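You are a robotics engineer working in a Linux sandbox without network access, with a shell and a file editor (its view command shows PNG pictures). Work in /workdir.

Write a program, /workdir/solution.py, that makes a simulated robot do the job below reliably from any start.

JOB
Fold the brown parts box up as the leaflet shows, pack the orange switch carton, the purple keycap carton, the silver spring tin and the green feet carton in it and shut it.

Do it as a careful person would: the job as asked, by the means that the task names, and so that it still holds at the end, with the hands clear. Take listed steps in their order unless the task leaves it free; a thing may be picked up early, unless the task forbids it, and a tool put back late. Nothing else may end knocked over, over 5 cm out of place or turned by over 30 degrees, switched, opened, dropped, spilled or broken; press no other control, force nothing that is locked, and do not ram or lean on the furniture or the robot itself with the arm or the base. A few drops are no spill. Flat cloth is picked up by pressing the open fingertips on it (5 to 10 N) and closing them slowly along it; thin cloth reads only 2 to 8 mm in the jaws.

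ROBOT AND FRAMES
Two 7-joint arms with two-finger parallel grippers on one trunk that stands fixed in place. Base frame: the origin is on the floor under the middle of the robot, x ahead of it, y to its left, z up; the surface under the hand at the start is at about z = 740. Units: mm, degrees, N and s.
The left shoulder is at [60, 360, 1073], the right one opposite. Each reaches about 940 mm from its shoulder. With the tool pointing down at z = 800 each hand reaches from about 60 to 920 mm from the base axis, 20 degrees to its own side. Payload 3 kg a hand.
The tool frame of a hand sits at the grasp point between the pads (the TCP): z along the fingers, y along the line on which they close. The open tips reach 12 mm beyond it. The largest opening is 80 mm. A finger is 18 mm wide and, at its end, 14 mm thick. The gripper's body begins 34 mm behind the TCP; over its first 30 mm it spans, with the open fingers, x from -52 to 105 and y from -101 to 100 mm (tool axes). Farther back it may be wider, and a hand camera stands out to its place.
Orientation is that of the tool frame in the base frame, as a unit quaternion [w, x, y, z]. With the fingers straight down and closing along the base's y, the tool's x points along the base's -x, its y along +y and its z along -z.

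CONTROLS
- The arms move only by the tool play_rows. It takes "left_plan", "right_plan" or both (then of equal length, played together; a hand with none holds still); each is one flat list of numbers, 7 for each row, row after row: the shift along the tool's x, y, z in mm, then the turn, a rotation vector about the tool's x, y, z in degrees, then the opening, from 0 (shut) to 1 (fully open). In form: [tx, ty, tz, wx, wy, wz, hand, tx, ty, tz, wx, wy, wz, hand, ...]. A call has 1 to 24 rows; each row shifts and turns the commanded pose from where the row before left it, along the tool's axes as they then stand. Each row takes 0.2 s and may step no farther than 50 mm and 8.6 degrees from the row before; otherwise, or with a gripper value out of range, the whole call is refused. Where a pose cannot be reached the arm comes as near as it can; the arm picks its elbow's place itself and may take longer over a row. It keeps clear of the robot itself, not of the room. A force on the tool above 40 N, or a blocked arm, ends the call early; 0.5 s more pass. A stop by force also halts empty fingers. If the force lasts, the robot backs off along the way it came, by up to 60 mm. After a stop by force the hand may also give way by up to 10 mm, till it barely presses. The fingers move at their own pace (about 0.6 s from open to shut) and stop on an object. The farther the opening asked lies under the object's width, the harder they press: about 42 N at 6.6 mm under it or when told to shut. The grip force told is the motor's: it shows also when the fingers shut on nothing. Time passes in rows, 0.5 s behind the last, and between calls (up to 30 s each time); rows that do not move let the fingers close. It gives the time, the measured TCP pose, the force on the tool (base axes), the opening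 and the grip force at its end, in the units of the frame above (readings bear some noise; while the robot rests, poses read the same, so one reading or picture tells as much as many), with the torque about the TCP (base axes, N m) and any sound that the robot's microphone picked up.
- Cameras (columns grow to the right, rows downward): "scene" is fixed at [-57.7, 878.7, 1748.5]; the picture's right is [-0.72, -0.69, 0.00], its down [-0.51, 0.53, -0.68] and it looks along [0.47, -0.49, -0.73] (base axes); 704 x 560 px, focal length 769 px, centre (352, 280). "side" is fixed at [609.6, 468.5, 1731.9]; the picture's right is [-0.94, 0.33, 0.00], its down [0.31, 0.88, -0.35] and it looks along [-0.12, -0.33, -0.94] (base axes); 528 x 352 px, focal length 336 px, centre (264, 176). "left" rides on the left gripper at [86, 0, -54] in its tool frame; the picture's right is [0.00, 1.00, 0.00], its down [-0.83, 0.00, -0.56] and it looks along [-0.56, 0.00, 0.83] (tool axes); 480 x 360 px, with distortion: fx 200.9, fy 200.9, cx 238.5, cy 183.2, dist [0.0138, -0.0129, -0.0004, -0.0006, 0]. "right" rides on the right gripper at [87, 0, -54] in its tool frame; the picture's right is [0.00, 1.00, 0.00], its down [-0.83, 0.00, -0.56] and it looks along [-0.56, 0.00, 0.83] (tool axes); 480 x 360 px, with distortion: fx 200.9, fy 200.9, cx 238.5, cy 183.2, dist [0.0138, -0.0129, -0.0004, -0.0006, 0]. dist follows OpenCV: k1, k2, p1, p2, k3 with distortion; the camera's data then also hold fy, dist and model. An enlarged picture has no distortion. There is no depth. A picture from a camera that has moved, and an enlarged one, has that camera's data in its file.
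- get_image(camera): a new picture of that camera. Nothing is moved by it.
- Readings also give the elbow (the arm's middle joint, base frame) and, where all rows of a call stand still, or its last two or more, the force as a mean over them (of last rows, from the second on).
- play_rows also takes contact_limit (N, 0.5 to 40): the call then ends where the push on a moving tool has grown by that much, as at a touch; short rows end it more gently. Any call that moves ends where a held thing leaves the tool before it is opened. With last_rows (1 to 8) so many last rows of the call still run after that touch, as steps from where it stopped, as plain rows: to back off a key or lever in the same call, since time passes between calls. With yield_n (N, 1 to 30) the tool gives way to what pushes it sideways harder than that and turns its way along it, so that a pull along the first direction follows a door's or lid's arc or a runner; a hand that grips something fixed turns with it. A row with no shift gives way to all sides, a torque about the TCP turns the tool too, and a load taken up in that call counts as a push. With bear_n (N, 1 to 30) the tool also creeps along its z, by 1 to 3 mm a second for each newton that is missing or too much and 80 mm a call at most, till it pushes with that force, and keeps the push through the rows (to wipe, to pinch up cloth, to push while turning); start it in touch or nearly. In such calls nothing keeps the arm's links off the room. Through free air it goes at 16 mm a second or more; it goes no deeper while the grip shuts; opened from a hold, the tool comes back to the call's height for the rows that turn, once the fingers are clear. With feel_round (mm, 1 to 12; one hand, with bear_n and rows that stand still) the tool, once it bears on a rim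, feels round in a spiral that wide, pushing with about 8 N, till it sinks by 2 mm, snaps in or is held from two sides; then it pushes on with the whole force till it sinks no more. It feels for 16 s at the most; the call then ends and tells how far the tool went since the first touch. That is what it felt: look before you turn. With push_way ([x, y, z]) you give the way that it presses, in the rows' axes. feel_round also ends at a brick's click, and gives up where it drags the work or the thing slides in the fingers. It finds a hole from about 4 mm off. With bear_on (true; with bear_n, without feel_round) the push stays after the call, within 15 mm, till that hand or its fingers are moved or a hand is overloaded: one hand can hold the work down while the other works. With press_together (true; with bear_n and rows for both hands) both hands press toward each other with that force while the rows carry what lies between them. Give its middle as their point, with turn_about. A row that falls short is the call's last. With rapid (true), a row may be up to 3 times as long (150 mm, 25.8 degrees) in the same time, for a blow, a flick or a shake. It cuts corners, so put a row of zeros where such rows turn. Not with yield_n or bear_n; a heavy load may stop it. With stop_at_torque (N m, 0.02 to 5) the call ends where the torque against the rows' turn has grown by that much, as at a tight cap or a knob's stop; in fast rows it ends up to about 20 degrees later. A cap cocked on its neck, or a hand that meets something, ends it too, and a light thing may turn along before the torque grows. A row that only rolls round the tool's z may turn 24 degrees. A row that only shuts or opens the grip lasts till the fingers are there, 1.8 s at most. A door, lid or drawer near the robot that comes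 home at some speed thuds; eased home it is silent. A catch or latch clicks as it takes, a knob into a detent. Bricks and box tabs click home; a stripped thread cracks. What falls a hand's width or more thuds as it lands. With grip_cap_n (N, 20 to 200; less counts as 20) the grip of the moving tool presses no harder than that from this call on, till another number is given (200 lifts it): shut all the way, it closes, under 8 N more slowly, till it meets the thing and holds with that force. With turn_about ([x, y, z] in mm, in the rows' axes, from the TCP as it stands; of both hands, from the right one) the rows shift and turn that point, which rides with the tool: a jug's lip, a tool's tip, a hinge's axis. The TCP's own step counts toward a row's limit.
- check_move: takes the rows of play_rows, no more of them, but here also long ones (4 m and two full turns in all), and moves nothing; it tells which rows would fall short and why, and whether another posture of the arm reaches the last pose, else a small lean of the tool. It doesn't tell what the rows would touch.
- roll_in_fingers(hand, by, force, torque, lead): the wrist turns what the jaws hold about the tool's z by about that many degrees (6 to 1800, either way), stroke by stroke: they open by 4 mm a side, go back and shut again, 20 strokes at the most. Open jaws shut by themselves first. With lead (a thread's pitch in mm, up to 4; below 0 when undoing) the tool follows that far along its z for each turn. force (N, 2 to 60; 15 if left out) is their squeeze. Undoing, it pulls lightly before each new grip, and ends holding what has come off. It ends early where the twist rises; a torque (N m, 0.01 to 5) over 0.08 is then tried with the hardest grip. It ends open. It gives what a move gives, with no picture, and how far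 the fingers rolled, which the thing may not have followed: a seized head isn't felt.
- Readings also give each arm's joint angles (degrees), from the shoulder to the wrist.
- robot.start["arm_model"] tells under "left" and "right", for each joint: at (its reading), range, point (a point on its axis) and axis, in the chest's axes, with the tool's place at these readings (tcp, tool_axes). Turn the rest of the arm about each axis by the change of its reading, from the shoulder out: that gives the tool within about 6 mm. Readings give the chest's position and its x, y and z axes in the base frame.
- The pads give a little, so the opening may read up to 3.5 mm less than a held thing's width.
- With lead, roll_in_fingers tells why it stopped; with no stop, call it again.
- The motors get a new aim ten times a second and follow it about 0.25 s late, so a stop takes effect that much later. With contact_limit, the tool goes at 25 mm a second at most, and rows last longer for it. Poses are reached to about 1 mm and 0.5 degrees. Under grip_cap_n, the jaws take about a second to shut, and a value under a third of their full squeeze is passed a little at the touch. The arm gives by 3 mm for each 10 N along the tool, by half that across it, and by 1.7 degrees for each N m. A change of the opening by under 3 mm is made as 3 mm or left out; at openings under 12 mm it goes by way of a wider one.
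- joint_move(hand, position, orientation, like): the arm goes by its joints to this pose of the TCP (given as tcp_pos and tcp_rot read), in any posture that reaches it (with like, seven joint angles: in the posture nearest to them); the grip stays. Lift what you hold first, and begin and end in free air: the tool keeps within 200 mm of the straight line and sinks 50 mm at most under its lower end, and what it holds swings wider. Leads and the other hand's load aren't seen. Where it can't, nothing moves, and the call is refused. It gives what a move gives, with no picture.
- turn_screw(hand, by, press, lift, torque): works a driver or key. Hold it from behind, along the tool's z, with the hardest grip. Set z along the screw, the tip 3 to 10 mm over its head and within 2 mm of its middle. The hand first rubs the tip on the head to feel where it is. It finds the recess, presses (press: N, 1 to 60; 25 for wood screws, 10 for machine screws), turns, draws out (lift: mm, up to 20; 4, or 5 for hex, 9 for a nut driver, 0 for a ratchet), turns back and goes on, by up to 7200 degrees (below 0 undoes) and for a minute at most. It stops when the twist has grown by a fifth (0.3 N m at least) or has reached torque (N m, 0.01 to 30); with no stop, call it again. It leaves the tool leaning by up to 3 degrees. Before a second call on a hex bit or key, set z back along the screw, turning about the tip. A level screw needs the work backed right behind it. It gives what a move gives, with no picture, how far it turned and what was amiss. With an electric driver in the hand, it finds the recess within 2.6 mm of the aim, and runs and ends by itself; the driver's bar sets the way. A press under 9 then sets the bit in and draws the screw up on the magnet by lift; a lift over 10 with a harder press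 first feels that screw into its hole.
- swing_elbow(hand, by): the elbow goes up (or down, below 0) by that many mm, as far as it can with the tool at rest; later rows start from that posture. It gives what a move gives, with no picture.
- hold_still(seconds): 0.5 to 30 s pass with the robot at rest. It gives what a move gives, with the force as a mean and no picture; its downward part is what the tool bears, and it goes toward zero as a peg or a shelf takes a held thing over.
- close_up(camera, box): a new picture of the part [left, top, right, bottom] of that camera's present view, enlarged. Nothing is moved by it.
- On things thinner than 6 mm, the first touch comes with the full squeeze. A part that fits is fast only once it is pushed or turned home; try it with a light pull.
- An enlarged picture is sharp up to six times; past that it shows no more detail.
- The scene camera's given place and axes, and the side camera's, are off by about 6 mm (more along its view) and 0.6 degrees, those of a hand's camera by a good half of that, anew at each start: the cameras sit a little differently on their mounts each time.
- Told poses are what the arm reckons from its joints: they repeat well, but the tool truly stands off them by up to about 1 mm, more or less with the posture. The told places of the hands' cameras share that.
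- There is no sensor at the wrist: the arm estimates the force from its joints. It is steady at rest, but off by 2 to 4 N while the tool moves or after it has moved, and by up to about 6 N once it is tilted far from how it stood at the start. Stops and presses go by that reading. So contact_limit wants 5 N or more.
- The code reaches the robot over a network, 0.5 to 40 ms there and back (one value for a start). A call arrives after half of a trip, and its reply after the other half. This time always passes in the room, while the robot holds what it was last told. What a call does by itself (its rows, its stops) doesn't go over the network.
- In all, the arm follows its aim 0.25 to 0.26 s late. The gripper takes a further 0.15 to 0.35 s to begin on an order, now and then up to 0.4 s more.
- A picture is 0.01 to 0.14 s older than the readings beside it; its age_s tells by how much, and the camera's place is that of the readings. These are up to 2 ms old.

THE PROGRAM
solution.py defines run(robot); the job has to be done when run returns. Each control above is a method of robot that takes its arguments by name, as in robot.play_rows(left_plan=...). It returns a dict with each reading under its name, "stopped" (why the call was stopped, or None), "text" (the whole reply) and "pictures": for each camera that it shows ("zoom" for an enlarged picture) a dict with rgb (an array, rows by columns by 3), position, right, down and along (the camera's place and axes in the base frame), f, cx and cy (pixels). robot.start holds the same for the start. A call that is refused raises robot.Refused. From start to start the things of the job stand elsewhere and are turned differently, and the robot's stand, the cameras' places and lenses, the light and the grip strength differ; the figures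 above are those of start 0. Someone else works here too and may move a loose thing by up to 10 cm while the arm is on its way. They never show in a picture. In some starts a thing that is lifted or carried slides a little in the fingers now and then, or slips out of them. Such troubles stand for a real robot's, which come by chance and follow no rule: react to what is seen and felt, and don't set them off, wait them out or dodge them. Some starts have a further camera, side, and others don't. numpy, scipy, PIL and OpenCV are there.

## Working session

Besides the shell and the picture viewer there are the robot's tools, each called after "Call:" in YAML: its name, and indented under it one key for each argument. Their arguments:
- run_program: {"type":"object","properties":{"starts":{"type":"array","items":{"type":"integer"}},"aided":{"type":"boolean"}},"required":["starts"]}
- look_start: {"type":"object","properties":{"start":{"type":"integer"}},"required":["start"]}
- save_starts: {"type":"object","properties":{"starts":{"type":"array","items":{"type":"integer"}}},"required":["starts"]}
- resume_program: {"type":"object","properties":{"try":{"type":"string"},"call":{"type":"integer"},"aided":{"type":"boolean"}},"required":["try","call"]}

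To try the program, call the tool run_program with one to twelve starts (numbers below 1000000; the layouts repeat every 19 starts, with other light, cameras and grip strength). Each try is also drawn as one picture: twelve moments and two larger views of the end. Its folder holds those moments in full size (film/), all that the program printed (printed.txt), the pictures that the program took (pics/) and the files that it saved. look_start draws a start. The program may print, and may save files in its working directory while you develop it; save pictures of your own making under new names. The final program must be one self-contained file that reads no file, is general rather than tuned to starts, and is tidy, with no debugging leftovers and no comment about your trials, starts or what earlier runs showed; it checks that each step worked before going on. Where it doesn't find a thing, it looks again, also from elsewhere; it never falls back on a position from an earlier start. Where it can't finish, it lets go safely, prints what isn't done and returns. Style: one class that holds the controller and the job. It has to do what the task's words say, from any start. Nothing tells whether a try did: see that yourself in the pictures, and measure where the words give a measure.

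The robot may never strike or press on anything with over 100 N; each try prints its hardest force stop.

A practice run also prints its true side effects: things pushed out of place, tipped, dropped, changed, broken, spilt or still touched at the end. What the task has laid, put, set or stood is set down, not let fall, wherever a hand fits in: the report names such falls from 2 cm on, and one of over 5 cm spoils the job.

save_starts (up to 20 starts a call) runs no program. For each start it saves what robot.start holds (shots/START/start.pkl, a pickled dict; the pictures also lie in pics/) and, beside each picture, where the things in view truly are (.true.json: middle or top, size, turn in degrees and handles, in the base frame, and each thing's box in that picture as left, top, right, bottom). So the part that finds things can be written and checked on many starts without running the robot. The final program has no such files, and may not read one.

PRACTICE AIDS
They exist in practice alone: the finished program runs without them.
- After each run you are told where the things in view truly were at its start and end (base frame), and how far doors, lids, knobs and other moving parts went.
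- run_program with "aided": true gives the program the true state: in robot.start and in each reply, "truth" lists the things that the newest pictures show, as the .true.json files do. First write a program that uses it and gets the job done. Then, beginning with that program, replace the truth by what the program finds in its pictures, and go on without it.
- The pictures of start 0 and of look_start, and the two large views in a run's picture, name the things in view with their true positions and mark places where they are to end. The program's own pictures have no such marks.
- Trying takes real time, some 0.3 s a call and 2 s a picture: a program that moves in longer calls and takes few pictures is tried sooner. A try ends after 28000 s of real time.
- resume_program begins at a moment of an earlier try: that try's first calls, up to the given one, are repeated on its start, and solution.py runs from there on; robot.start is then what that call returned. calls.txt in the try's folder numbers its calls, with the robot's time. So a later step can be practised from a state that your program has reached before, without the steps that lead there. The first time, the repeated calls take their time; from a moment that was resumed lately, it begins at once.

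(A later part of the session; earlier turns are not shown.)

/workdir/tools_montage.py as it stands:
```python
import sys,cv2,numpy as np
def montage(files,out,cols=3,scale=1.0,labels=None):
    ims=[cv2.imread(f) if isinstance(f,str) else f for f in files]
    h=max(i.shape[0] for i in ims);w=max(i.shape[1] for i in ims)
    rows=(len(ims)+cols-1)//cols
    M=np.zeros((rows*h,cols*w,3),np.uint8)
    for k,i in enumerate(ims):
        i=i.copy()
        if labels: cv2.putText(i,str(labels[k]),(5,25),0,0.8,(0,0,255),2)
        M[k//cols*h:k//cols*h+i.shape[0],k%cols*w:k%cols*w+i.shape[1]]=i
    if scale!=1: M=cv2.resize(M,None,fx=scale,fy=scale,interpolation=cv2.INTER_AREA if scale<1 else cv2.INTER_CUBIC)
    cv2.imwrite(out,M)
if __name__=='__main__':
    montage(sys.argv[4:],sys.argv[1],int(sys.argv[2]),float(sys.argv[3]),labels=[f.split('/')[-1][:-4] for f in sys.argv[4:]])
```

View /workdir/tmp/m1.png

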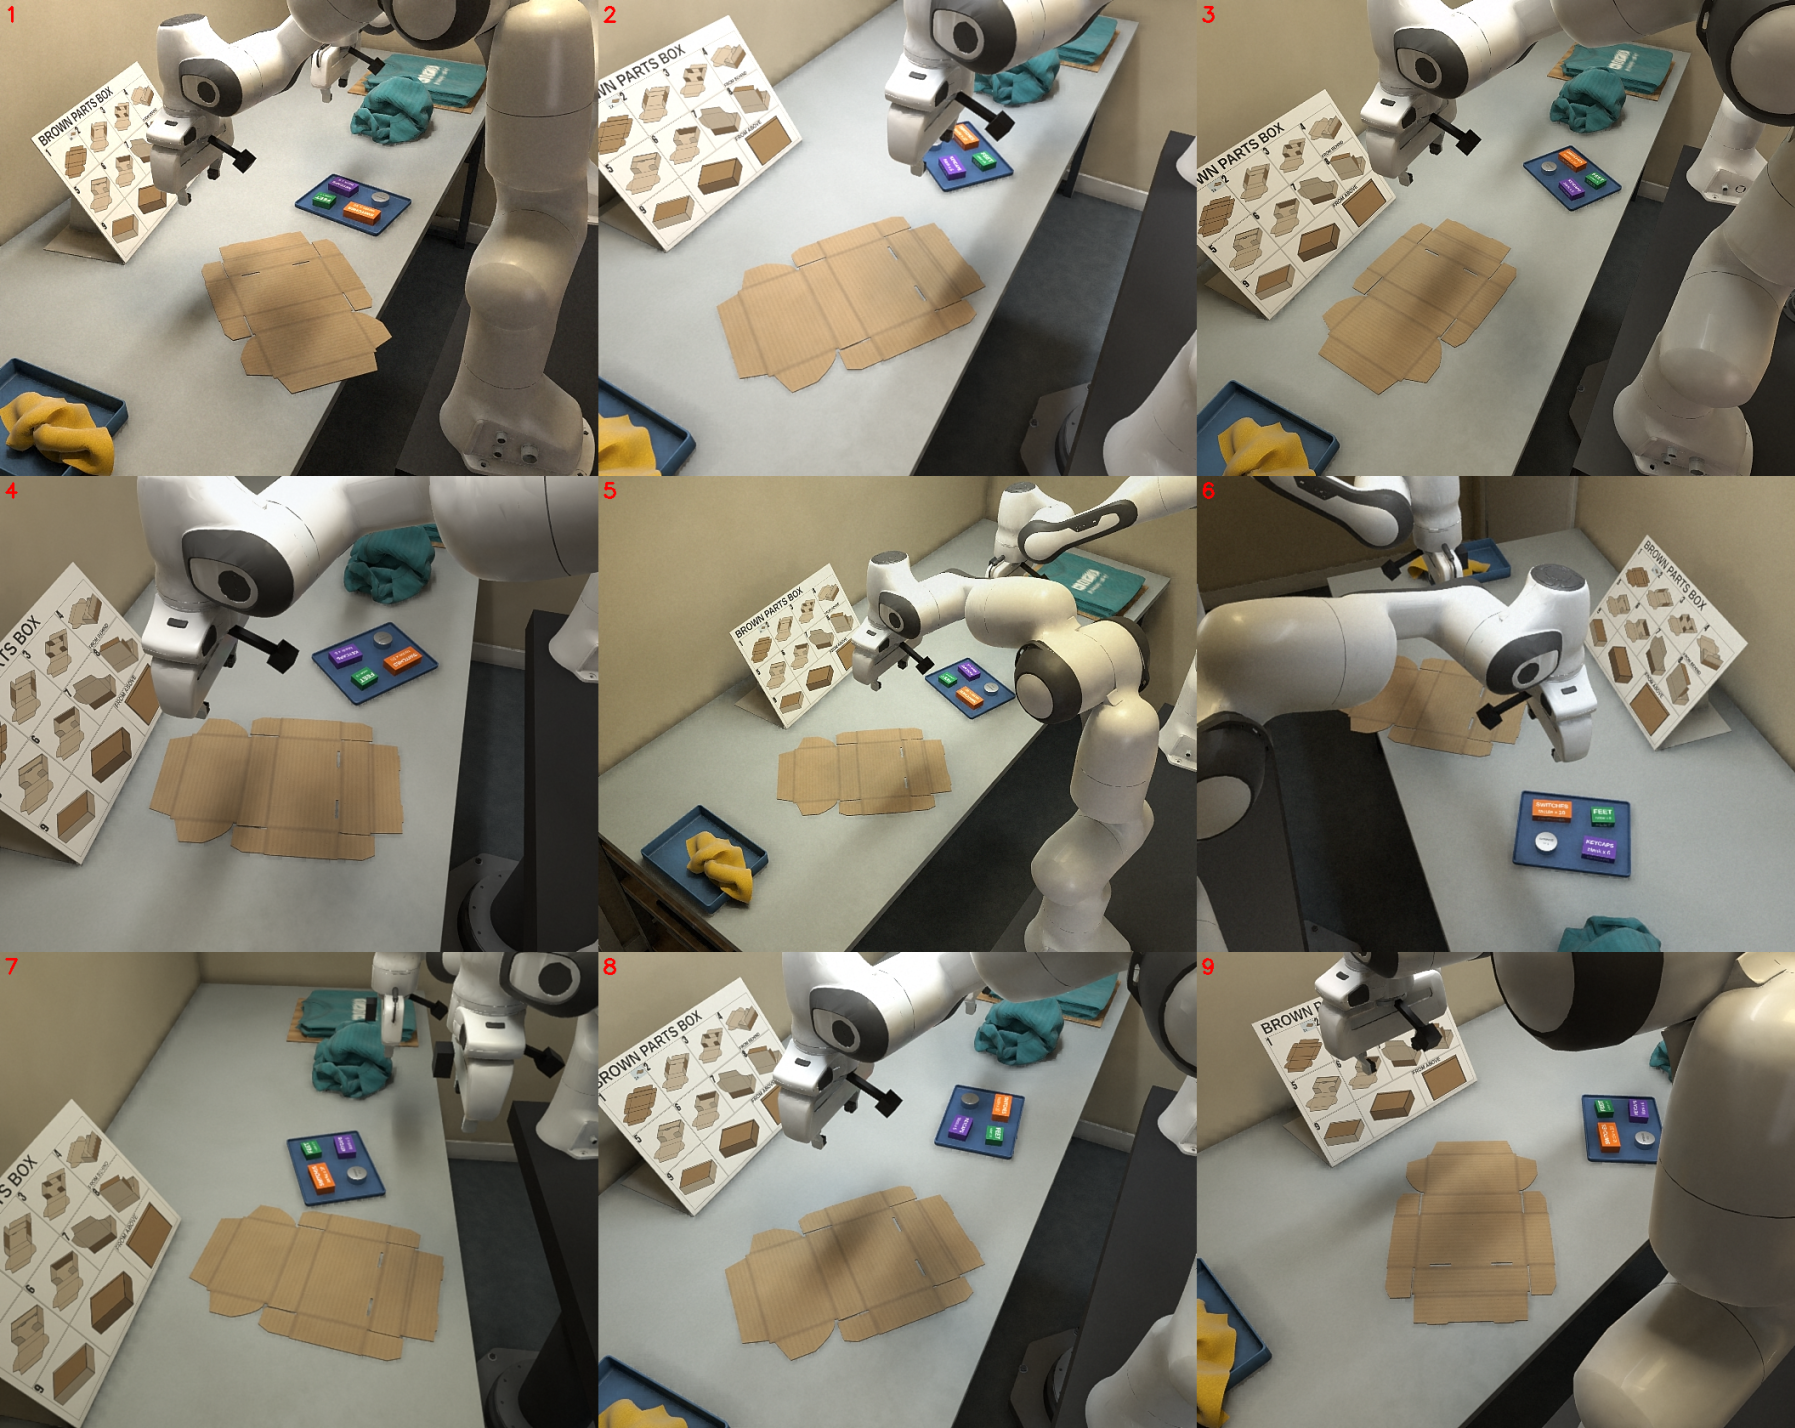

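View /workdir/tmp/m2.png

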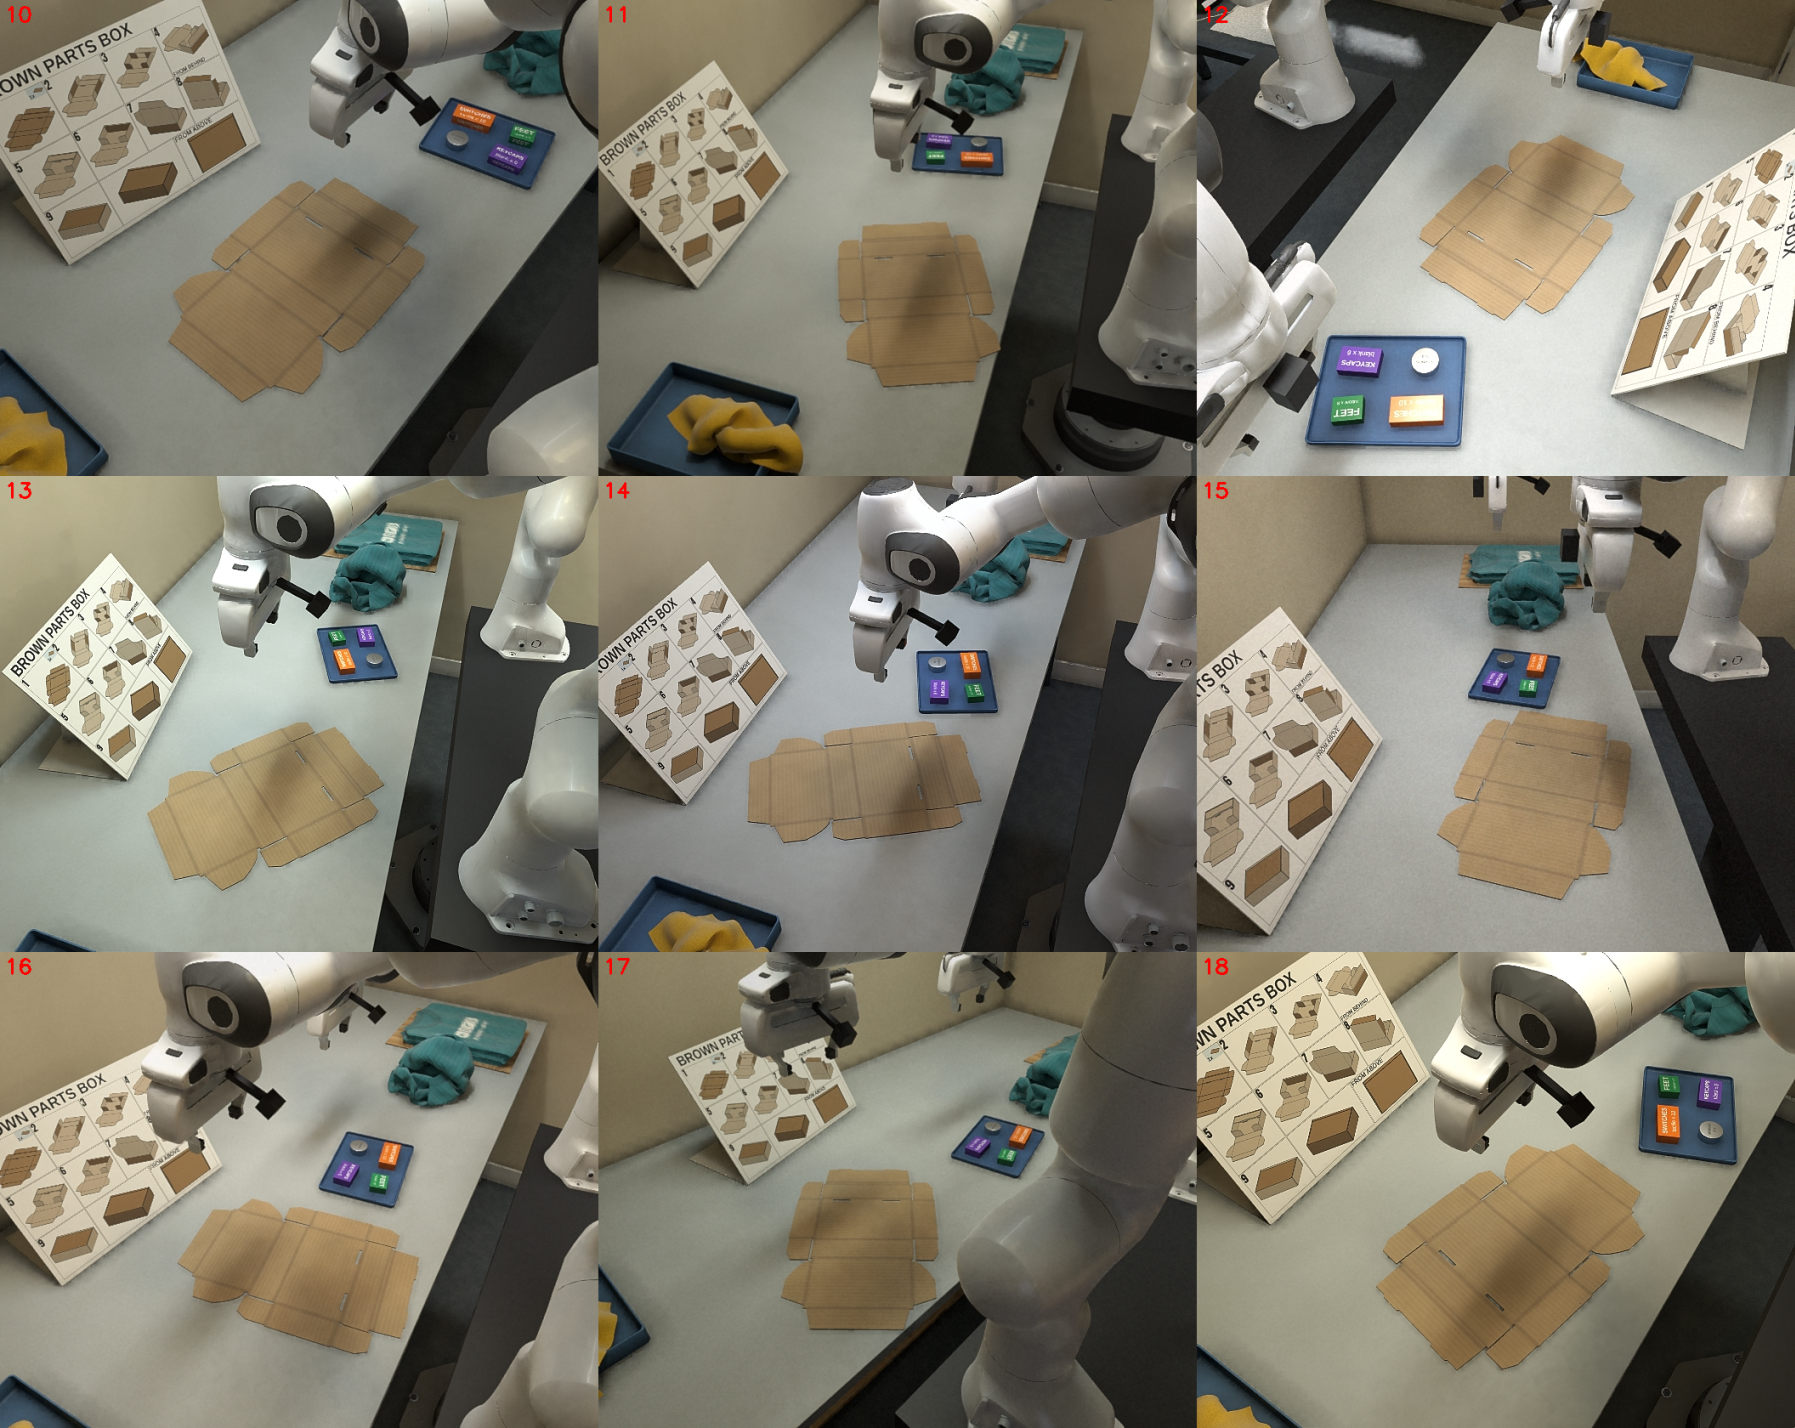

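```bash
cd /workdir; cat > solution.py <<'E'
import numpy as np, json
def run(robot):
    print(dir(robot))
    print(robot.start.get('truth'))
    # move left arm up/away
    r=robot.play_rows(left_plan=[10,0,-20,0,0,0,1]*10)
    print(r['text'])
    r=robot.get_image(camera='scene')
    for b in [(60,50,330,310),(60,120,150,220),(130,100,220,190),(190,80,280,160),(230,60,320,140),(100,180,190,260),(150,150,240,230),(200,130,290,210),(240,110,330,190),(120,220,210,300),(180,190,270,270),(240,160,330,240),(170,230,460,450),(310,240,450,350),(180,310,330,450)]:
        r=robot.close_up(camera='scene',box=list(b))
        print(r['text'], {k:v for k,v in r['pictures']['zoom'].items() if k!='rgb'}, r['pictures']['zoom']['rgb'].shape)
    print(r.get('truth'))
E
```

```text
(no output)
```

Call:
run_program:
  starts: [0]
  aided: true

```text
start 0: the program ran to its end; ended at 3 s after 17 calls; force stops 0; side effects: none; picture: runs/002_start0/film.png
truly, at the start (base frame, mm): brown parts box middle [546.0, 277.0, 741.0], turned -4.0 degrees; orange switch carton middle [519.0, -182.0, 754.0], turned 157.0 degrees; brown parts box inside top [546.0, 278.0, 743.0], turned -4.0 degrees; purple keycap carton middle [467.0, -73.0, 753.0], turned 150.0 degrees; silver spring tin middle [557.0, -116.0, 753.0], turned 154.0 degrees; green feet carton middle [429.0, -139.0, 753.0], turned 160.0 degrees; brown parts box front wall middle [540.0, 191.0, 741.0], turned to -0.0 degrees (shut 90.0, open 0.0); brown parts box wall top middle [538.0, 163.0, 741.0], turned to -0.0 degrees (shut 90.0, open 0.0); brown parts box left side middle [425.0, 285.0, 741.0], turned to 0.0 degrees (shut 90.0, open 0.0); brown parts box inner wall middle [536.0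, 135.0, 741.0], turned to -0.0 degrees (shut 90.0, open 0.0); brown parts box left front ear middle [419.0, 198.0, 741.0], turned to -0.0 degrees (shut 90.0, open 0.0); brown parts box back wall middle [552.0, 363.0, 741.0], turned to -0.0 degrees (shut 90.0, open 0.0); brown parts box right side middle [667.0, 268.0, 741.0], turned to 0.0 degrees (shut 90.0, open 0.0); brown parts box right front ear middle [660.0, 181.0, 741.0], turned to -0.0 degrees (shut 90.0, open 0.0); brown parts box left back ear middle [431.0, 371.0, 741.0], turned to 0.0 degrees (shut 90.0, open 0.0); brown parts box right back ear middle [673.0, 353.0, 741.0], turned to 0.0 degrees (shut 90.0, open 0.0)
truly, at the end (base frame, mm): brown parts box middle [546.0, 277.0, 741.0], turned -4.0 degrees; orange switch carton middle [519.0, -182.0, 754.0], turned 157.0 degrees; brown parts box inside top [546.0, 278.0, 743.0], turned -4.0 degrees; purple keycap carton middle [467.0, -73.0, 753.0], turned 150.0 degrees; silver spring tin middle [557.0, -116.0, 753.0], turned 154.0 degrees; green feet carton middle [429.0, -139.0, 753.0], turned 160.0 degrees; blue order tray middle [495.0, -129.0, 746.0], turned 154.0 degrees; brown parts box inner wall middle [536.0, 135.0, 741.0], turned to -0.0 degrees (shut 90.0, open 0.0); brown parts box wall top middle [538.0, 163.0, 741.0], turned to -0.0 degrees (shut 90.0, open 0.0); teal t-shirt middle [479.0, -486.0, 786.0], its own corners (two of the hem, then the upper outer ends) [[577.0, -529.0, 742.0], [545.0, -510.0, 741.0], [576.0, -446.0, 770.0], [575.0, -460.0, 744.0]], the middle of its top edge [420.0, -465.0, 819.0], 12% lying open
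truly, parts that move: brown parts box front wall turns from 90 (shut) to 0 (open) degrees: -0 at the start, -0 to -0 on the way, -0 at the end; brown parts box wall top turns from 90 (shut) to 0 (open) degrees: -0 at the start, -0 to -0 on the way, -0 at the end; brown parts box left side turns from 90 (shut) to 0 (open) degrees: 0 at the start, 0 to 0 on the way, 0 at the end; brown parts box inner wall turns from 90 (shut) to 0 (open) degrees: -0 at the start, -0 to -0 on the way, -0 at the end; brown parts box left front ear turns from 90 (shut) to 0 (open) degrees: -0 at the start, -0 to -0 on the way, -0 at the end; brown parts box back wall turns from 90 (shut) to 0 (open) degrees: -0 at the start, -0 to -0 on the way, -0 at the end; brown parts box right side turns from 90 (shut) to 0 (open) degrees: 0 at the start, 0 to 0 on the way, 0 at the end; brown parts box right front ear turns from 90 (shut) to 0 (open) degrees: -0 at the start, -0 to -0 on the way, -0 at the end
wn': array([-0.5077,  0.5283, -0.6806]), 'along': array([ 0.4715, -0.4907, -0.7327]), 'f': 1867.5, 'cx': 441.8, 'cy': 134.3, 'age_s': 0.121} (560, 704, 3)
5.03 times; it has an f, cx and cy of its own {'position': array([ -57.7,  878.7, 1748.5]), 'right': array([-0.7211, -0.6929,  0.    ]), 'down': array([-0.5077,  0.5283, -0.6806]), 'along': array([ 0.4715, -0.4907, -0.7327]), 'f': 3868.4, 'cx': 211.2, 'cy': 204.6, 'age_s': 0.074} (560, 704, 3)
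4.00 times; it has an f, cx and cy of its own {'position': array([ -57.7,  878.7, 1748.5]), 'right': array([-0.7211, -0.6929,  0.    ]), 'down': array([-0.5077,  0.5283, -0.6806]), 'along': array([ 0.4715, -0.4907, -0.7327]), 'f': 3077.2, 'cx': 740.0, 'cy': -120.0, 'age_s': 0.094} (560, 704, 3)
[{'name': 'brown parts box', 'centre': [546.0, 277.0, 741.0], 'size': [193.0, 123.0, 3.0], 'yaw': -4.0, 'tilt': 0, 'foot_top_z': [740.0, 743.0]}, {'name': 'orange switch carton', 'centre': [519.0, -182.0, 754.0], 'size': [76.0, 38.0, 20.0], 'yaw': 157.0, 'tilt': 0, 'foot_top_z': [744.0, 764.0]}, {'name': 'brown parts box inside', 'top': [546.0, 278.0, 743.0], 'size': [166.0, 86.0], 'yaw': -4.0}, {'name': 'purple keycap carton', 'centre': [467.0, -73.0, 753.0], 'size': [62.0, 40.0, 19.0], 'yaw': 150.0, 'tilt': 0, 'foot_top_z': [744.0, 763.0]}, {'name': 'silver spring tin', 'centre': [557.0, -116.0, 753.0], 'size': [42.0, 42.0, 18.0], 'yaw': 154.0, 'tilt': 0, 'foot_top_z': [744.0, 762.0]}, {'name': 'green feet carton', 'centre': [429.0, -139.0, 753.0], 'size': [44.0, 36.0, 18.0], 'yaw': 160.0, 'tilt': 0, 'foot_top_z': [744.0, 762.0]}, {'name': 'blue order tray', 'centre': [495.0, -129.0, 746.0], 'size': [220.0, 170.0, 12.0], 'yaw': 154.0, 'tilt': 0, 'foot_top_z': [740.0, 752.0]}, {'name': 'brown parts box inner wall', 'centre': [536.0, 135.0, 741.0], 'handles': [[535.0, 119.0, 741.0]], 'moves': 'turns', 'axis': [-1.0, 0.07, 0.0], 'pivot': [537.0, 159.0, 741.0], 'now': -0.0, 'shut_open': [90.0, 0.0]}, {'name': 'brown parts box wall top', 'centre': [538.0, 163.0, 741.0], 'moves': 'turns', 'axis': [-1.0, 0.07, 0.0], 'pivot': [538.0, 166.0, 741.0], 'now': -0.0, 'shut_open': [90.0, 0.0]}, {'name': 'teal t-shirt', 'centre': [479.0, -486.0, 786.0], 'corners': [[392.0, -572.0, 807.0], [574.0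, -588.0, 755.0], [559.0, -391.0, 745.0], [433.0, -368.0, 750.0]], 'top_z': 881.0, 'own_corners': [[577.0, -529.0, 742.0], [545.0, -510.0, 741.0], [576.0, -446.0, 770.0], [575.0, -460.0, 744.0]], 'lies_open': 0.12, 'neck': [420.0, -465.0, 819.0]}]
```

```bash
cd /workdir; ls -R runs/002_start0 | head -70; head -c 1500 runs/002_start0/printed.txt; cat runs/002_start0/calls.txt
```

```text
runs/002_start0:
calls.txt
film
film.png
pics
printed.txt
solution.py

runs/002_start0/film:
00_0s.png
01_0s.png
02_0s.png
03_3s.png
04_3s.png
05_3s.png
06_3s.png
07_3s.png
08_3s.png
09_3s.png
10_3s.png
11_3s.png

runs/002_start0/pics:
000_left.json
000_left.png
000_right.json
000_right.png
000_scene.json
000_scene.png
000_side.json
000_side.png
002_scene.json
002_scene.png
003_zoom.json
003_zoom.png
004_zoom.json
004_zoom.png
005_zoom.json
005_zoom.png
006_zoom.json
006_zoom.png
007_zoom.json
007_zoom.png
008_zoom.json
008_zoom.png
009_zoom.json
009_zoom.png
010_zoom.json
010_zoom.png
011_zoom.json
011_zoom.png
012_zoom.json
012_zoom.png
013_zoom.json
013_zoom.png
014_zoom.json
014_zoom.png
015_zoom.json
015_zoom.png
016_zoom.json
016_zoom.png
017_zoom.json
017_zoom.png
['Refused', '__class__', '__delattr__', '__dict__', '__dir__', '__doc__', '__eq__', '__firstlineno__', '__format__', '__ge__', '__getattr__', '__getattribute__', '__getstate__', '__gt__', '__hash__', '__init__', '__init_subclass__', '__le__', '__lt__', '__module__', '__ne__', '__new__', '__reduce__', '__reduce_ex__', '__repr__', '__setattr__', '__sizeof__', '__static_attributes__', '__str__', '__subclasshook__', '__weakref__', '_answer', '_n', 'start']
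[{'name': 'brown parts box', 'centre': [546.0, 277.0, 741.0], 'size': [193.0, 123.0, 3.0], 'yaw': -4.0, 'tilt': 0, 'foot_top_z': [740.0, 743.0]}, {'name': 'orange switch carton', 'centre': [519.0, -182.0, 754.0], 'size': [76.0, 38.0, 20.0], 'yaw': 157.0, 'tilt': 0, 'foot_top_z': [744.0, 764.0]}, {'name': 'brown parts box inside', 'top': [546.0, 278.0, 743.0], 'size': [166.0, 86.0], 'yaw': -4.0}, {'name': 'purple keycap carton', 'centre': [467.0, -73.0, 753.0], 'size': [62.0, 40.0, 19.0], 'yaw': 150.0, 'tilt': 0, 'foot_top_z': [744.0, 763.0]}, {'name': 'silver spring tin', 'centre': [557.0, -116.0, 753.0], 'size': [42.0, 42.0, 18.0], 'yaw': 154.0, 'tilt': 0, 'foot_top_z': [744.0, 762.0]}, {'name': 'green feet carton', 'centre': [429.0, -139.0, 753.0], 'size': [44.0, 36.0, 18.0], 'yaw': 160.0, 'tilt': 0, 'foot_top_z': [744.0, 762.0]}, {'name': 'brown parts box front wall', 'centre': [540.0, 191.0, 741.0], 'moves': 'turns', 'axis': [-1.0, 0.07, 0.0], 'pivot': [541.0, 215.0, 741.0], 'now': -0.0, 'shut_open': [90.0, 0.0]}, {'name': 1 2.5 s play_rows
2 2.5 s get_image
3 2.6 s close_up
4 2.6 s close_up
5 2.6 s close_up
6 2.6 s close_up
7 2.6 s close_up
8 2.7 s close_up
9 2.7 s close_up
10 2.7 s close_up
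11 2.7 s close_up
12 2.7 s close_up
13 2.8 s close_up
14 2.8 s close_up
15 2.8 s close_up
16 2.8 s close_up
17 2.8 s close_up
```

```bash
cd /workdir; python3 tools_montage.py tmp/m1.png 3 1 runs/002_start0/pics/00[4-9]_zoom.png;  python3 tools_montage.py tmp/m2.png 3 1 runs/002_start0/pics/01[0-4]_zoom.png runs/002_start0/pics/003_zoom.png; python3 tools_montage.py tmp/m3.png 3 1 runs/002_start0/pics/01[5-7]_zoom.png
```

```text
(no output)
```

View /workdir/tmp/m1.png

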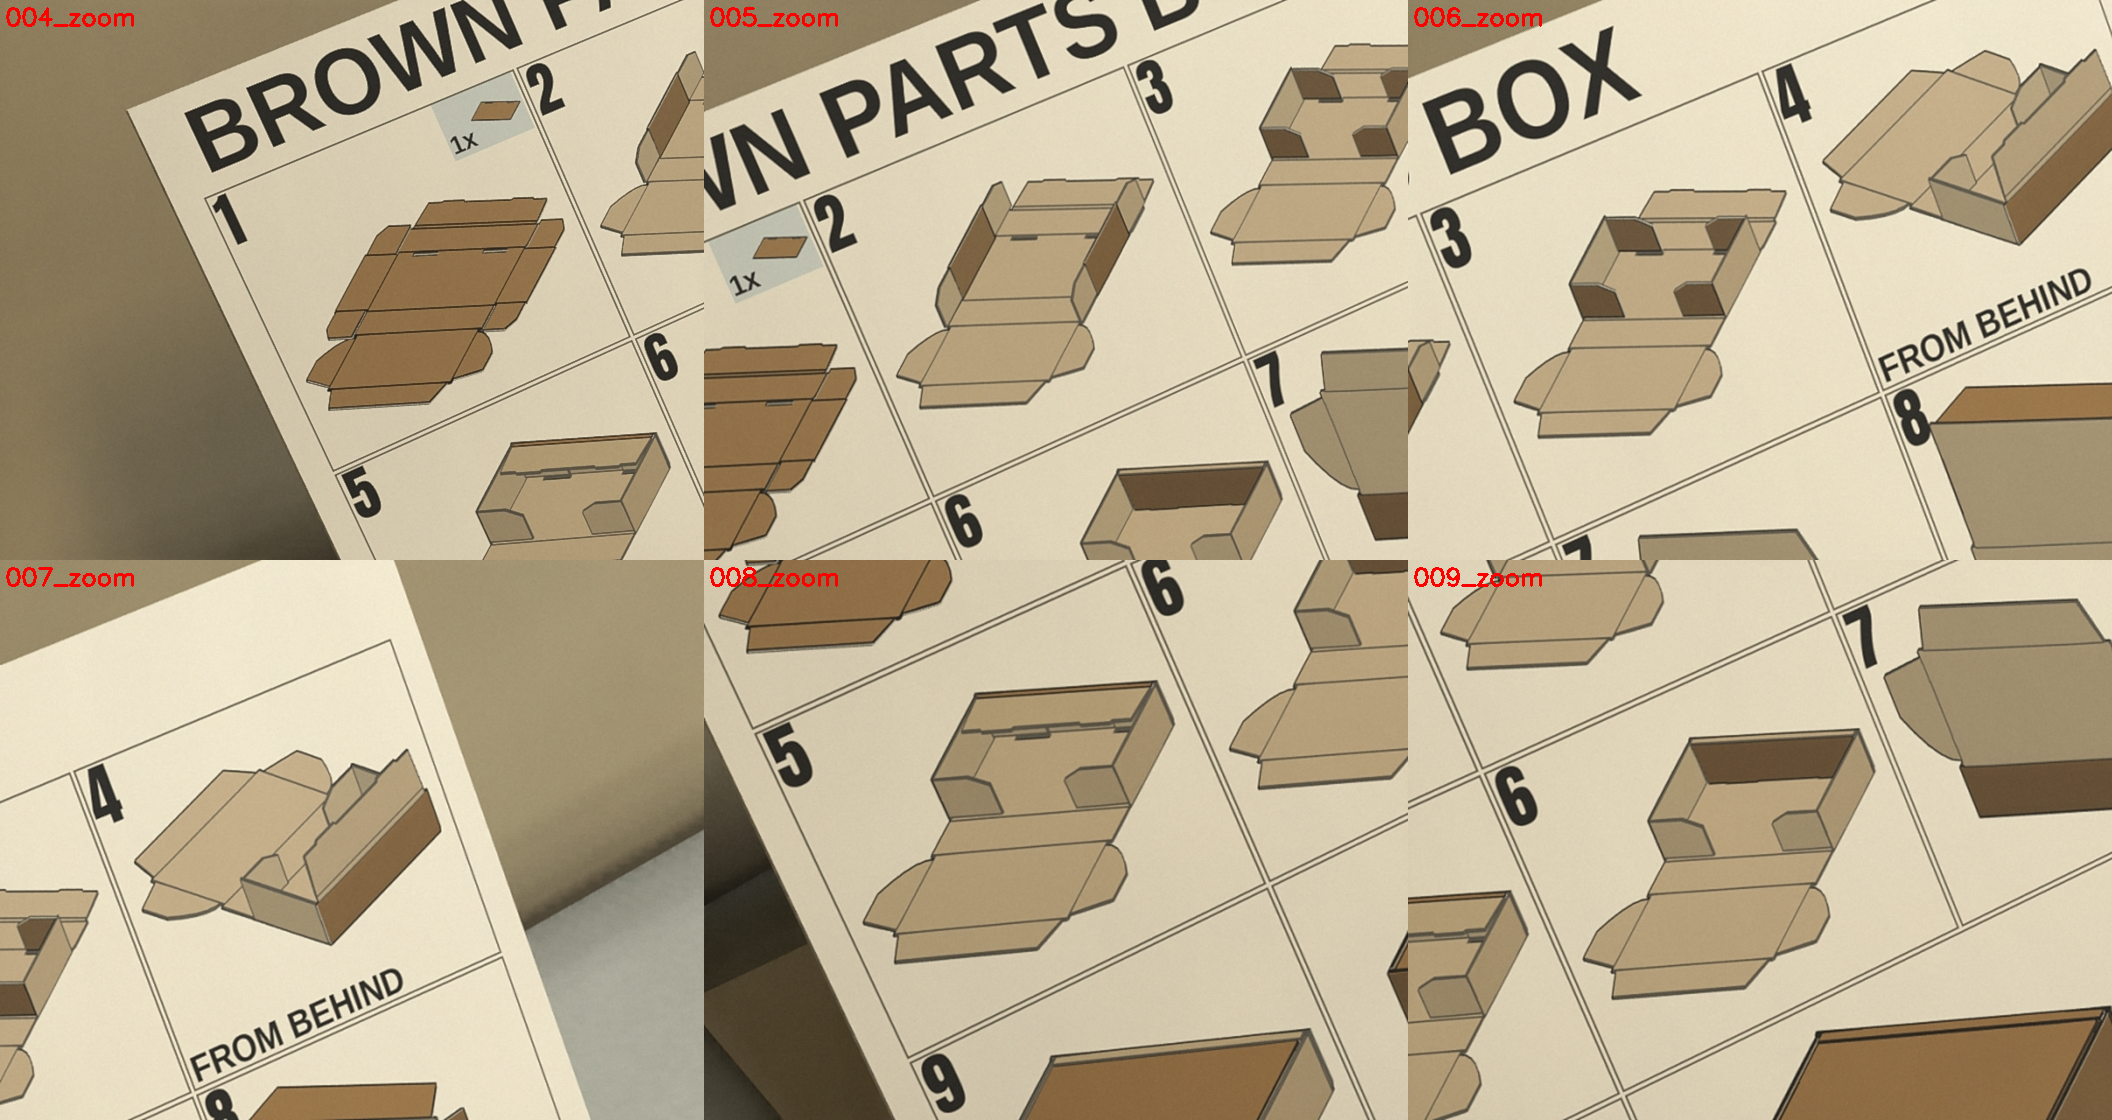

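View /workdir/tmp/m2.png

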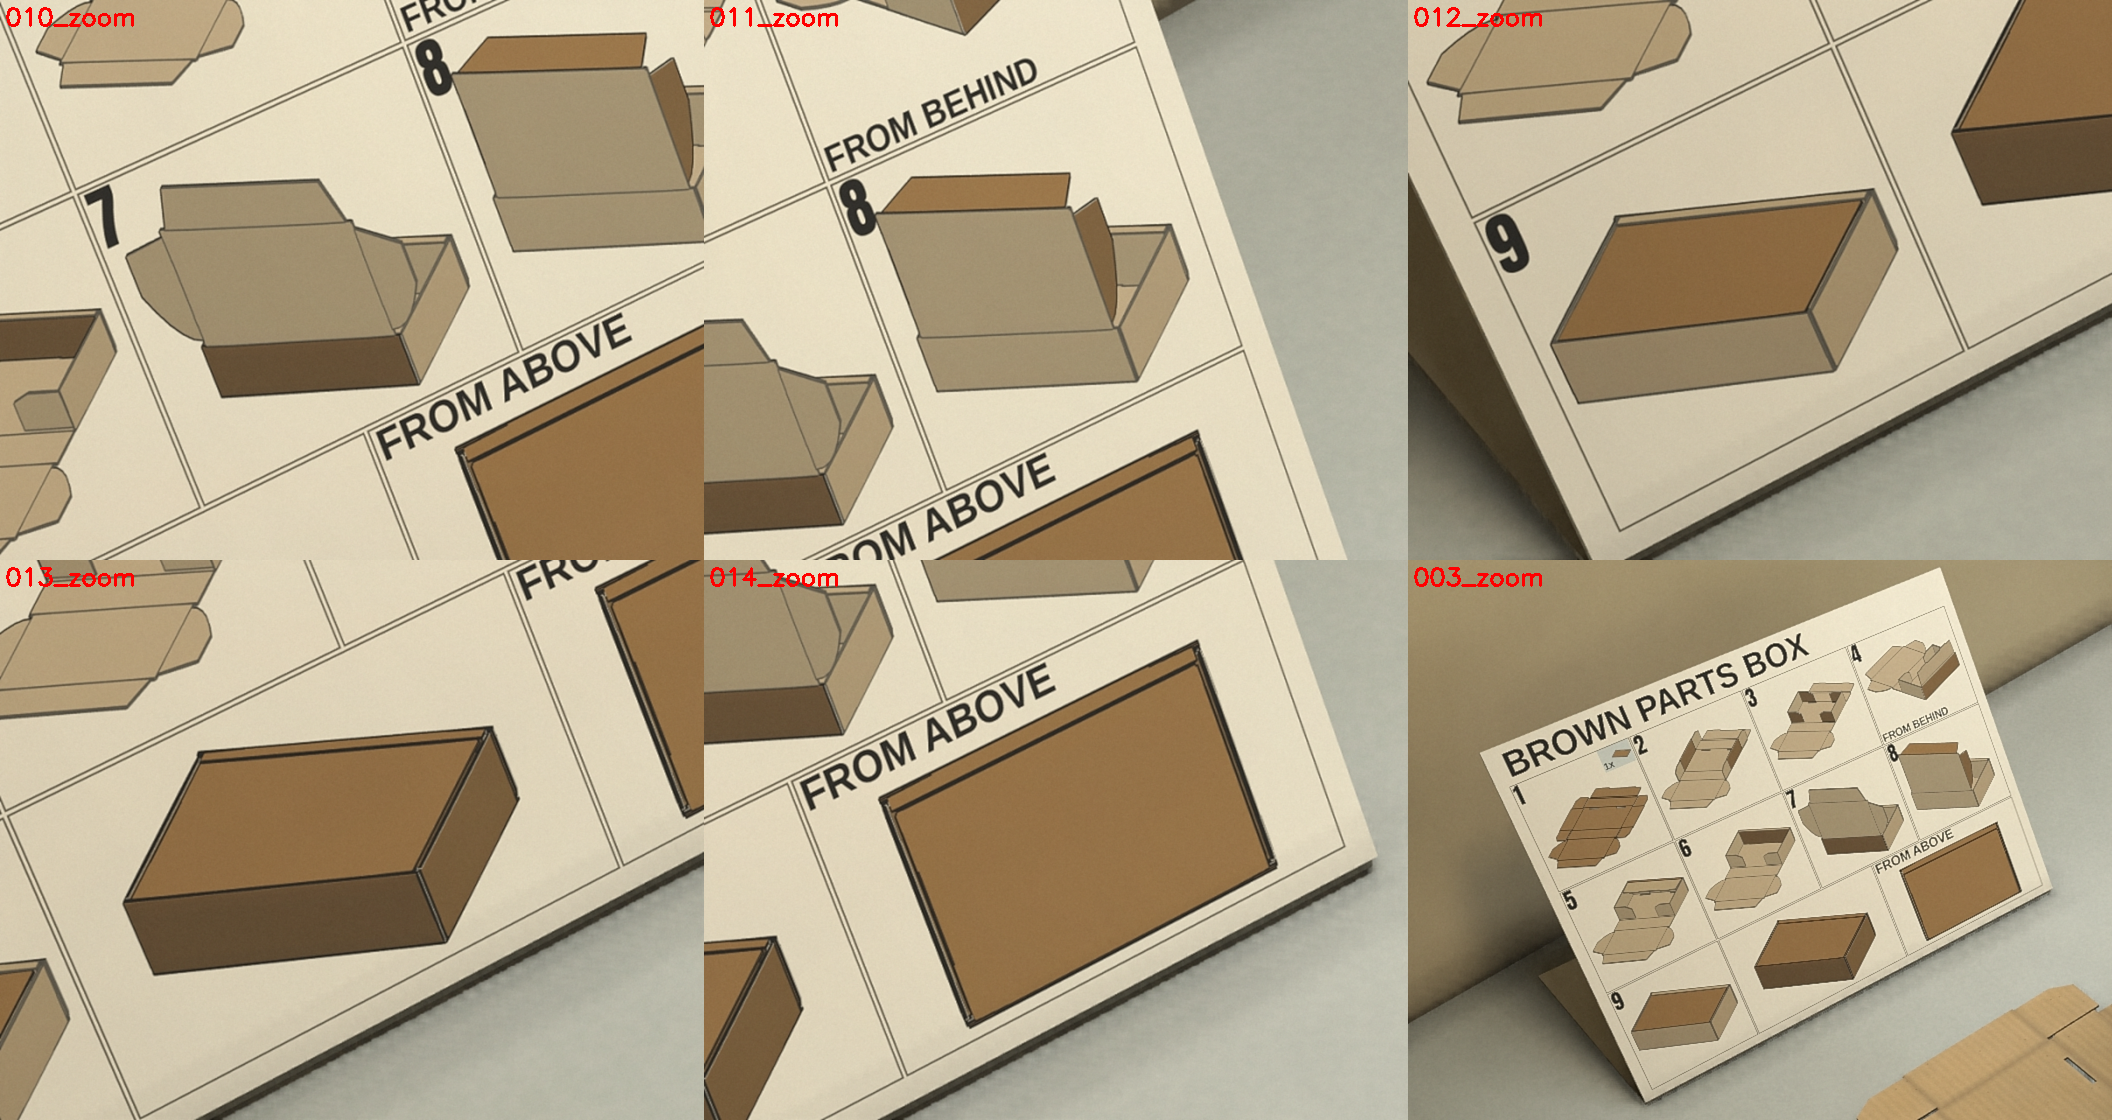

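View /workdir/tmp/m3.png

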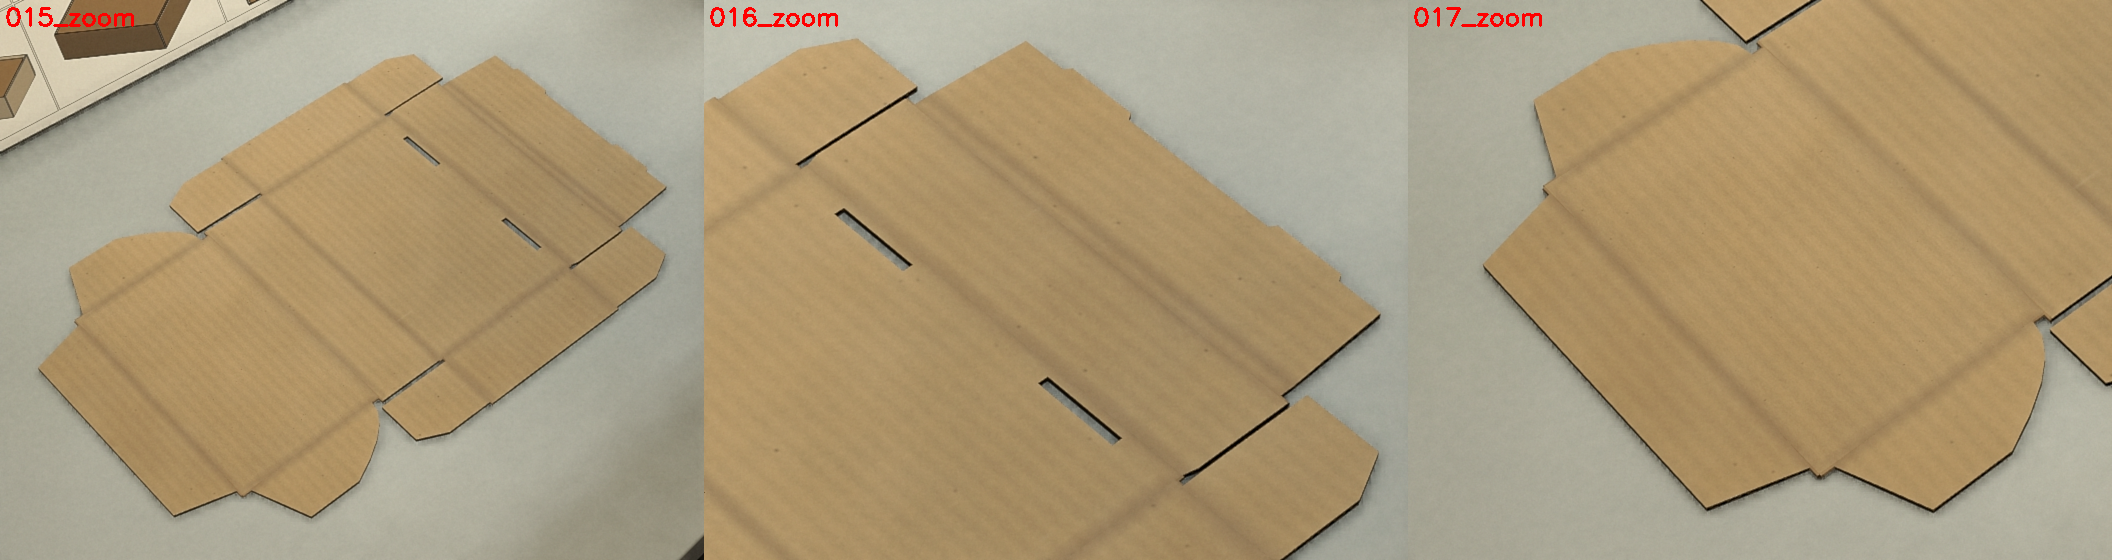

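```bash
cd /workdir; cat > geo.py <<'E'
import json,pickle,numpy as np,collections
A=collections.defaultdict(list)
for i in range(19):
    T={}
    for c in ['scene','side','left','right']:
        for t in json.load(open(f'shots/{i}/pics/000_{c}.true.json'))['things']: T[t['name']]=t
    b=T['brown parts box'];c=np.array(b['centre'][:2]);a=np.radians(b['yaw'])
    R=np.array([[np.cos(a),-np.sin(a)],[np.sin(a),np.cos(a)]])
    for n,t in T.items():
        if 'pivot' in t:
            A[n].append(np.r_[(np.array(t['centre'][:2])-c)@R,(np.array(t['pivot'][:2])-c)@R,np.array(t['axis'][:2])@R,(np.array(t.get('handles',[t['centre']])[0][:2])-c)@R,t['shut_open']])
np.set_printoptions(precision=1,suppress=True,linewidth=200)
for n,v in A.items(): print(n,len(v),np.mean(v,0),np.std(v,0)[:4])
import cv2
p=json.load(open('runs/002_start0/pics/015_zoom.json'))
im=cv2.imread('runs/002_start0/pics/015_zoom.png')
s=4
X,Y=np.meshgrid(np.arange(-170*s,170*s)/s,np.arange(290*s,-190*s,-1)/s)
a=np.radians(-4)
P=np.stack([546+X*np.cos(a)-Y*np.sin(a),277+X*np.sin(a)+Y*np.cos(a),743+0*X],-1)-p['position']
z=P@p['along'];u=P@p['right']/z*p['f']+p['cx'];v=P@p['down']/z*p['f']+p['cy']
cv2.imwrite('tmp/rect.png',cv2.remap(im,u.astype('f4'),v.astype('f4'),cv2.INTER_CUBIC))
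E
python3 geo.py; python3 -c "
import json
for t in json.load(open('shots/4/pics/000_left.true.json'))['things']: print(t)"
```

```text
brown parts box front wall 15 [ -0.2 -86.3  -0.2 -61.7  -1.    0.   -0.2 -86.3  90.    0. ] [0.5 0.3 0.4 0.5]
brown parts box wall top 15 [  -0.  -114.1    0.  -110.8   -1.     0.    -0.  -114.1   90.     0. ] [0.5 0.4 0.5 0.4]
brown parts box left side 15 [-121.3    0.1  -96.5    0.2    0.     1.  -121.3    0.1   90.     0. ] [0.4 0.7 0.4 0.6]
brown parts box inner wall 15 [  -0.  -141.6   -0.2 -117.5   -1.     0.    -0.2 -157.9   90.     0. ] [0.6 0.5 0.6 0.4]
brown parts box left front ear 11 [-121.2  -87.4 -121.9  -58.    -1.     0.  -111.4 -109.9   90.     0. ] [0.5 0.6 0.4 0.5]
brown parts box back wall 19 [ 0.1 86.2  0.1 61.4  1.  -0.   0.1 86.2 90.   0. ] [0.6 0.4 0.6 0.4]
brown parts box right side 16 [121.1  -0.1  96.4  -0.1  -0.   -1.  121.1  -0.1  90.    0. ] [0.4 0.7 0.6 0.6]
brown parts box right front ear 12 [ 121.   -87.4  121.6  -58.2   -1.    -0.   116.8 -110.2   90.     0. ] [0.4 0.5 0.4 0.6]
brown parts box left back ear 14 [-120.8   86.  -121.7   58.3    1.    -0.  -111.   106.9   90.     0. ] [0.6 0.6 0.7 0.6]
brown parts box right back ear 14 [121.2  85.5 121.8  57.9   1.   -0.  116.8 106.4  90.    0. ] [0.6 0.7 0.6 0.8]
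brown parts box right lid wing 8 [110.1 169.9  92.3 167.3  -0.   -1.  125.3 181.5  90.    0. ] [1.1 0.4 1.2 0.6]
brown parts box lid 6 [  0.5 167.1   0.1 110.5   1.   -0.    0.5 167.1  90.    0. ] [1.1 0.2 0.8 0.3]
brown parts box left lid wing 4 [-109.2  170.5  -91.6  167.6    0.     1.  -124.3  182.2   90.     0. ] [0.6 0.7 0.8 0.8]
brown parts box lid flap 4 [  0.9 243.7   0.8 223.4   1.   -0.    1.2 256.5  90.    0. ] [1.1 0.3 1.2 0.1]
{'name': 'brown parts box', 'centre': [554.0, 134.0, 741.0], 'size': [193.0, 123.0, 3.0], 'yaw': -78.0, 'tilt': 0, 'foot_top_z': [740.0, 743.0], 'box': [88, -10, 250, 94]}
{'name': 'orange switch carton', 'centre': [437.0, -211.0, 754.0], 'size': [76.0, 38.0, 20.0], 'yaw': 50.0, 'tilt': 0, 'foot_top_z': [744.0, 764.0]}
{'name': 'brown parts box inside', 'top': [556.0, 134.0, 743.0], 'size': [166.0, 86.0], 'yaw': -78.0}
{'name': 'purple keycap carton', 'centre': [558.0, -193.0, 753.0], 'size': [62.0, 40.0, 19.0], 'yaw': 43.0, 'tilt': 0, 'foot_top_z': [744.0, 763.0]}
{'name': 'silver spring tin', 'centre': [490.0, -266.0, 753.0], 'size': [42.0, 42.0, 18.0], 'yaw': 47.0, 'tilt': 0, 'foot_top_z': [744.0, 762.0]}
{'name': 'green feet carton', 'centre': [505.0, -137.0, 753.0], 'size': [44.0, 36.0, 18.0], 'yaw': 53.0, 'tilt': 0, 'foot_top_z': [744.0, 762.0]}
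{'name': 'teal t-shirt', 'centre': [529.0, -536.0, 786.0], 'corners': [[442.0, -622.0, 807.0], [624.0, -638.0, 755.0], [609.0, -441.0, 745.0], [483.0, -418.0, 750.0]], 'top_z': 881.0, 'own_corners': [[627.0, -579.0, 742.0], [595.0, -560.0, 741.0], [626.0, -496.0, 770.0], [625.0, -510.0, 744.0]], 'lies_open': 0.12, 'neck': [470.0, -515.0, 819.0]}
{'name': 'brown parts box left back ear', 'centre': [614.0, 270.0, 741.0], 'handles': [[637.0, 264.0, 741.0]], 'moves': 'turns', 'axis': [0.2, -0.98, 0.0], 'pivot': [587.0, 265.0, 741.0], 'now': 0.0, 'shut_open': [90.0, 0.0], 'box': [251, 58, 282, 102]}
{'name': 'brown parts box left lid wing', 'centre': [699.0, 276.0, 741.0], 'handles': [[707.0, 293.0, 741.0]], 'moves': 'turns', 'axis': [0.98, 0.2, 0.0], 'pivot': [700.0, 258.0, 741.0], 'now': 0.0, 'shut_open': [90.0, 0.0], 'box': [252, 105, 281, 157]}
{'name': 'brown parts box back wall', 'centre': [639.0, 151.0, 741.0], 'moves': 'turns', 'axis': [0.2, -0.98, 0.0], 'pivot': [615.0, 146.0, 741.0], 'now': -0.0, 'shut_open': [90.0, 0.0], 'box': [134, 68, 255, 124]}
{'name': 'brown parts box lid', 'centre': [718.0, 167.0, 741.0], 'moves': 'turns', 'axis': [0.2, -0.98, 0.0], 'pivot': [663.0, 156.0, 741.0], 'now': -0.0, 'shut_open': [90.0, 0.0], 'box': [150, 101, 262, 176]}
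{'name': 'blue order tray', 'centre': [496.0, -204.0, 746.0], 'size': [220.0, 170.0, 12.0], 'yaw': 47.0, 'tilt': 0, 'foot_top_z': [740.0, 752.0], 'box': [-15, -4, 21, 95]}
{'name': 'brown parts box left side', 'centre': [530.0, 253.0, 741.0], 'moves': 'turns', 'axis': [0.98, 0.2, 0.0], 'pivot': [535.0, 229.0, 741.0], 'now': 0.0, 'shut_open': [90.0, 0.0], 'box': [238, -10, 281, 65]}
{'name': 'brown parts box lid flap', 'centre': [793.0, 183.0, 741.0], 'handles': [[806.0, 185.0, 741.0]], 'moves': 'turns', 'axis': [0.2, -0.98, 0.0], 'pivot': [773.0, 179.0, 741.0], 'now': 0.0, 'shut_open': [90.0, 0.0], 'box': [177, 161, 259, 190]}
{'name': 'brown parts box right lid wing', 'centre': [743.0, 60.0, 741.0], 'handles': [[757.0, 48.0, 741.0]], 'moves': 'turns', 'axis': [-0.98, -0.2, 0.0], 'pivot': [737.0, 77.0, 741.0], 'now': 0.0, 'shut_open': [90.0, 0.0], 'box': [142, 126, 172, 174]}
{'name': 'brown parts box right back ear', 'centre': [663.0, 33.0, 741.0], 'handles': [[682.0, 41.0, 741.0]], 'moves': 'turns', 'axis': [0.2, -0.98, 0.0], 'pivot': [636.0, 26.0, 741.0], 'now': 0.0, 'shut_open': [90.0, 0.0], 'box': [107, 93, 147, 130]}
```

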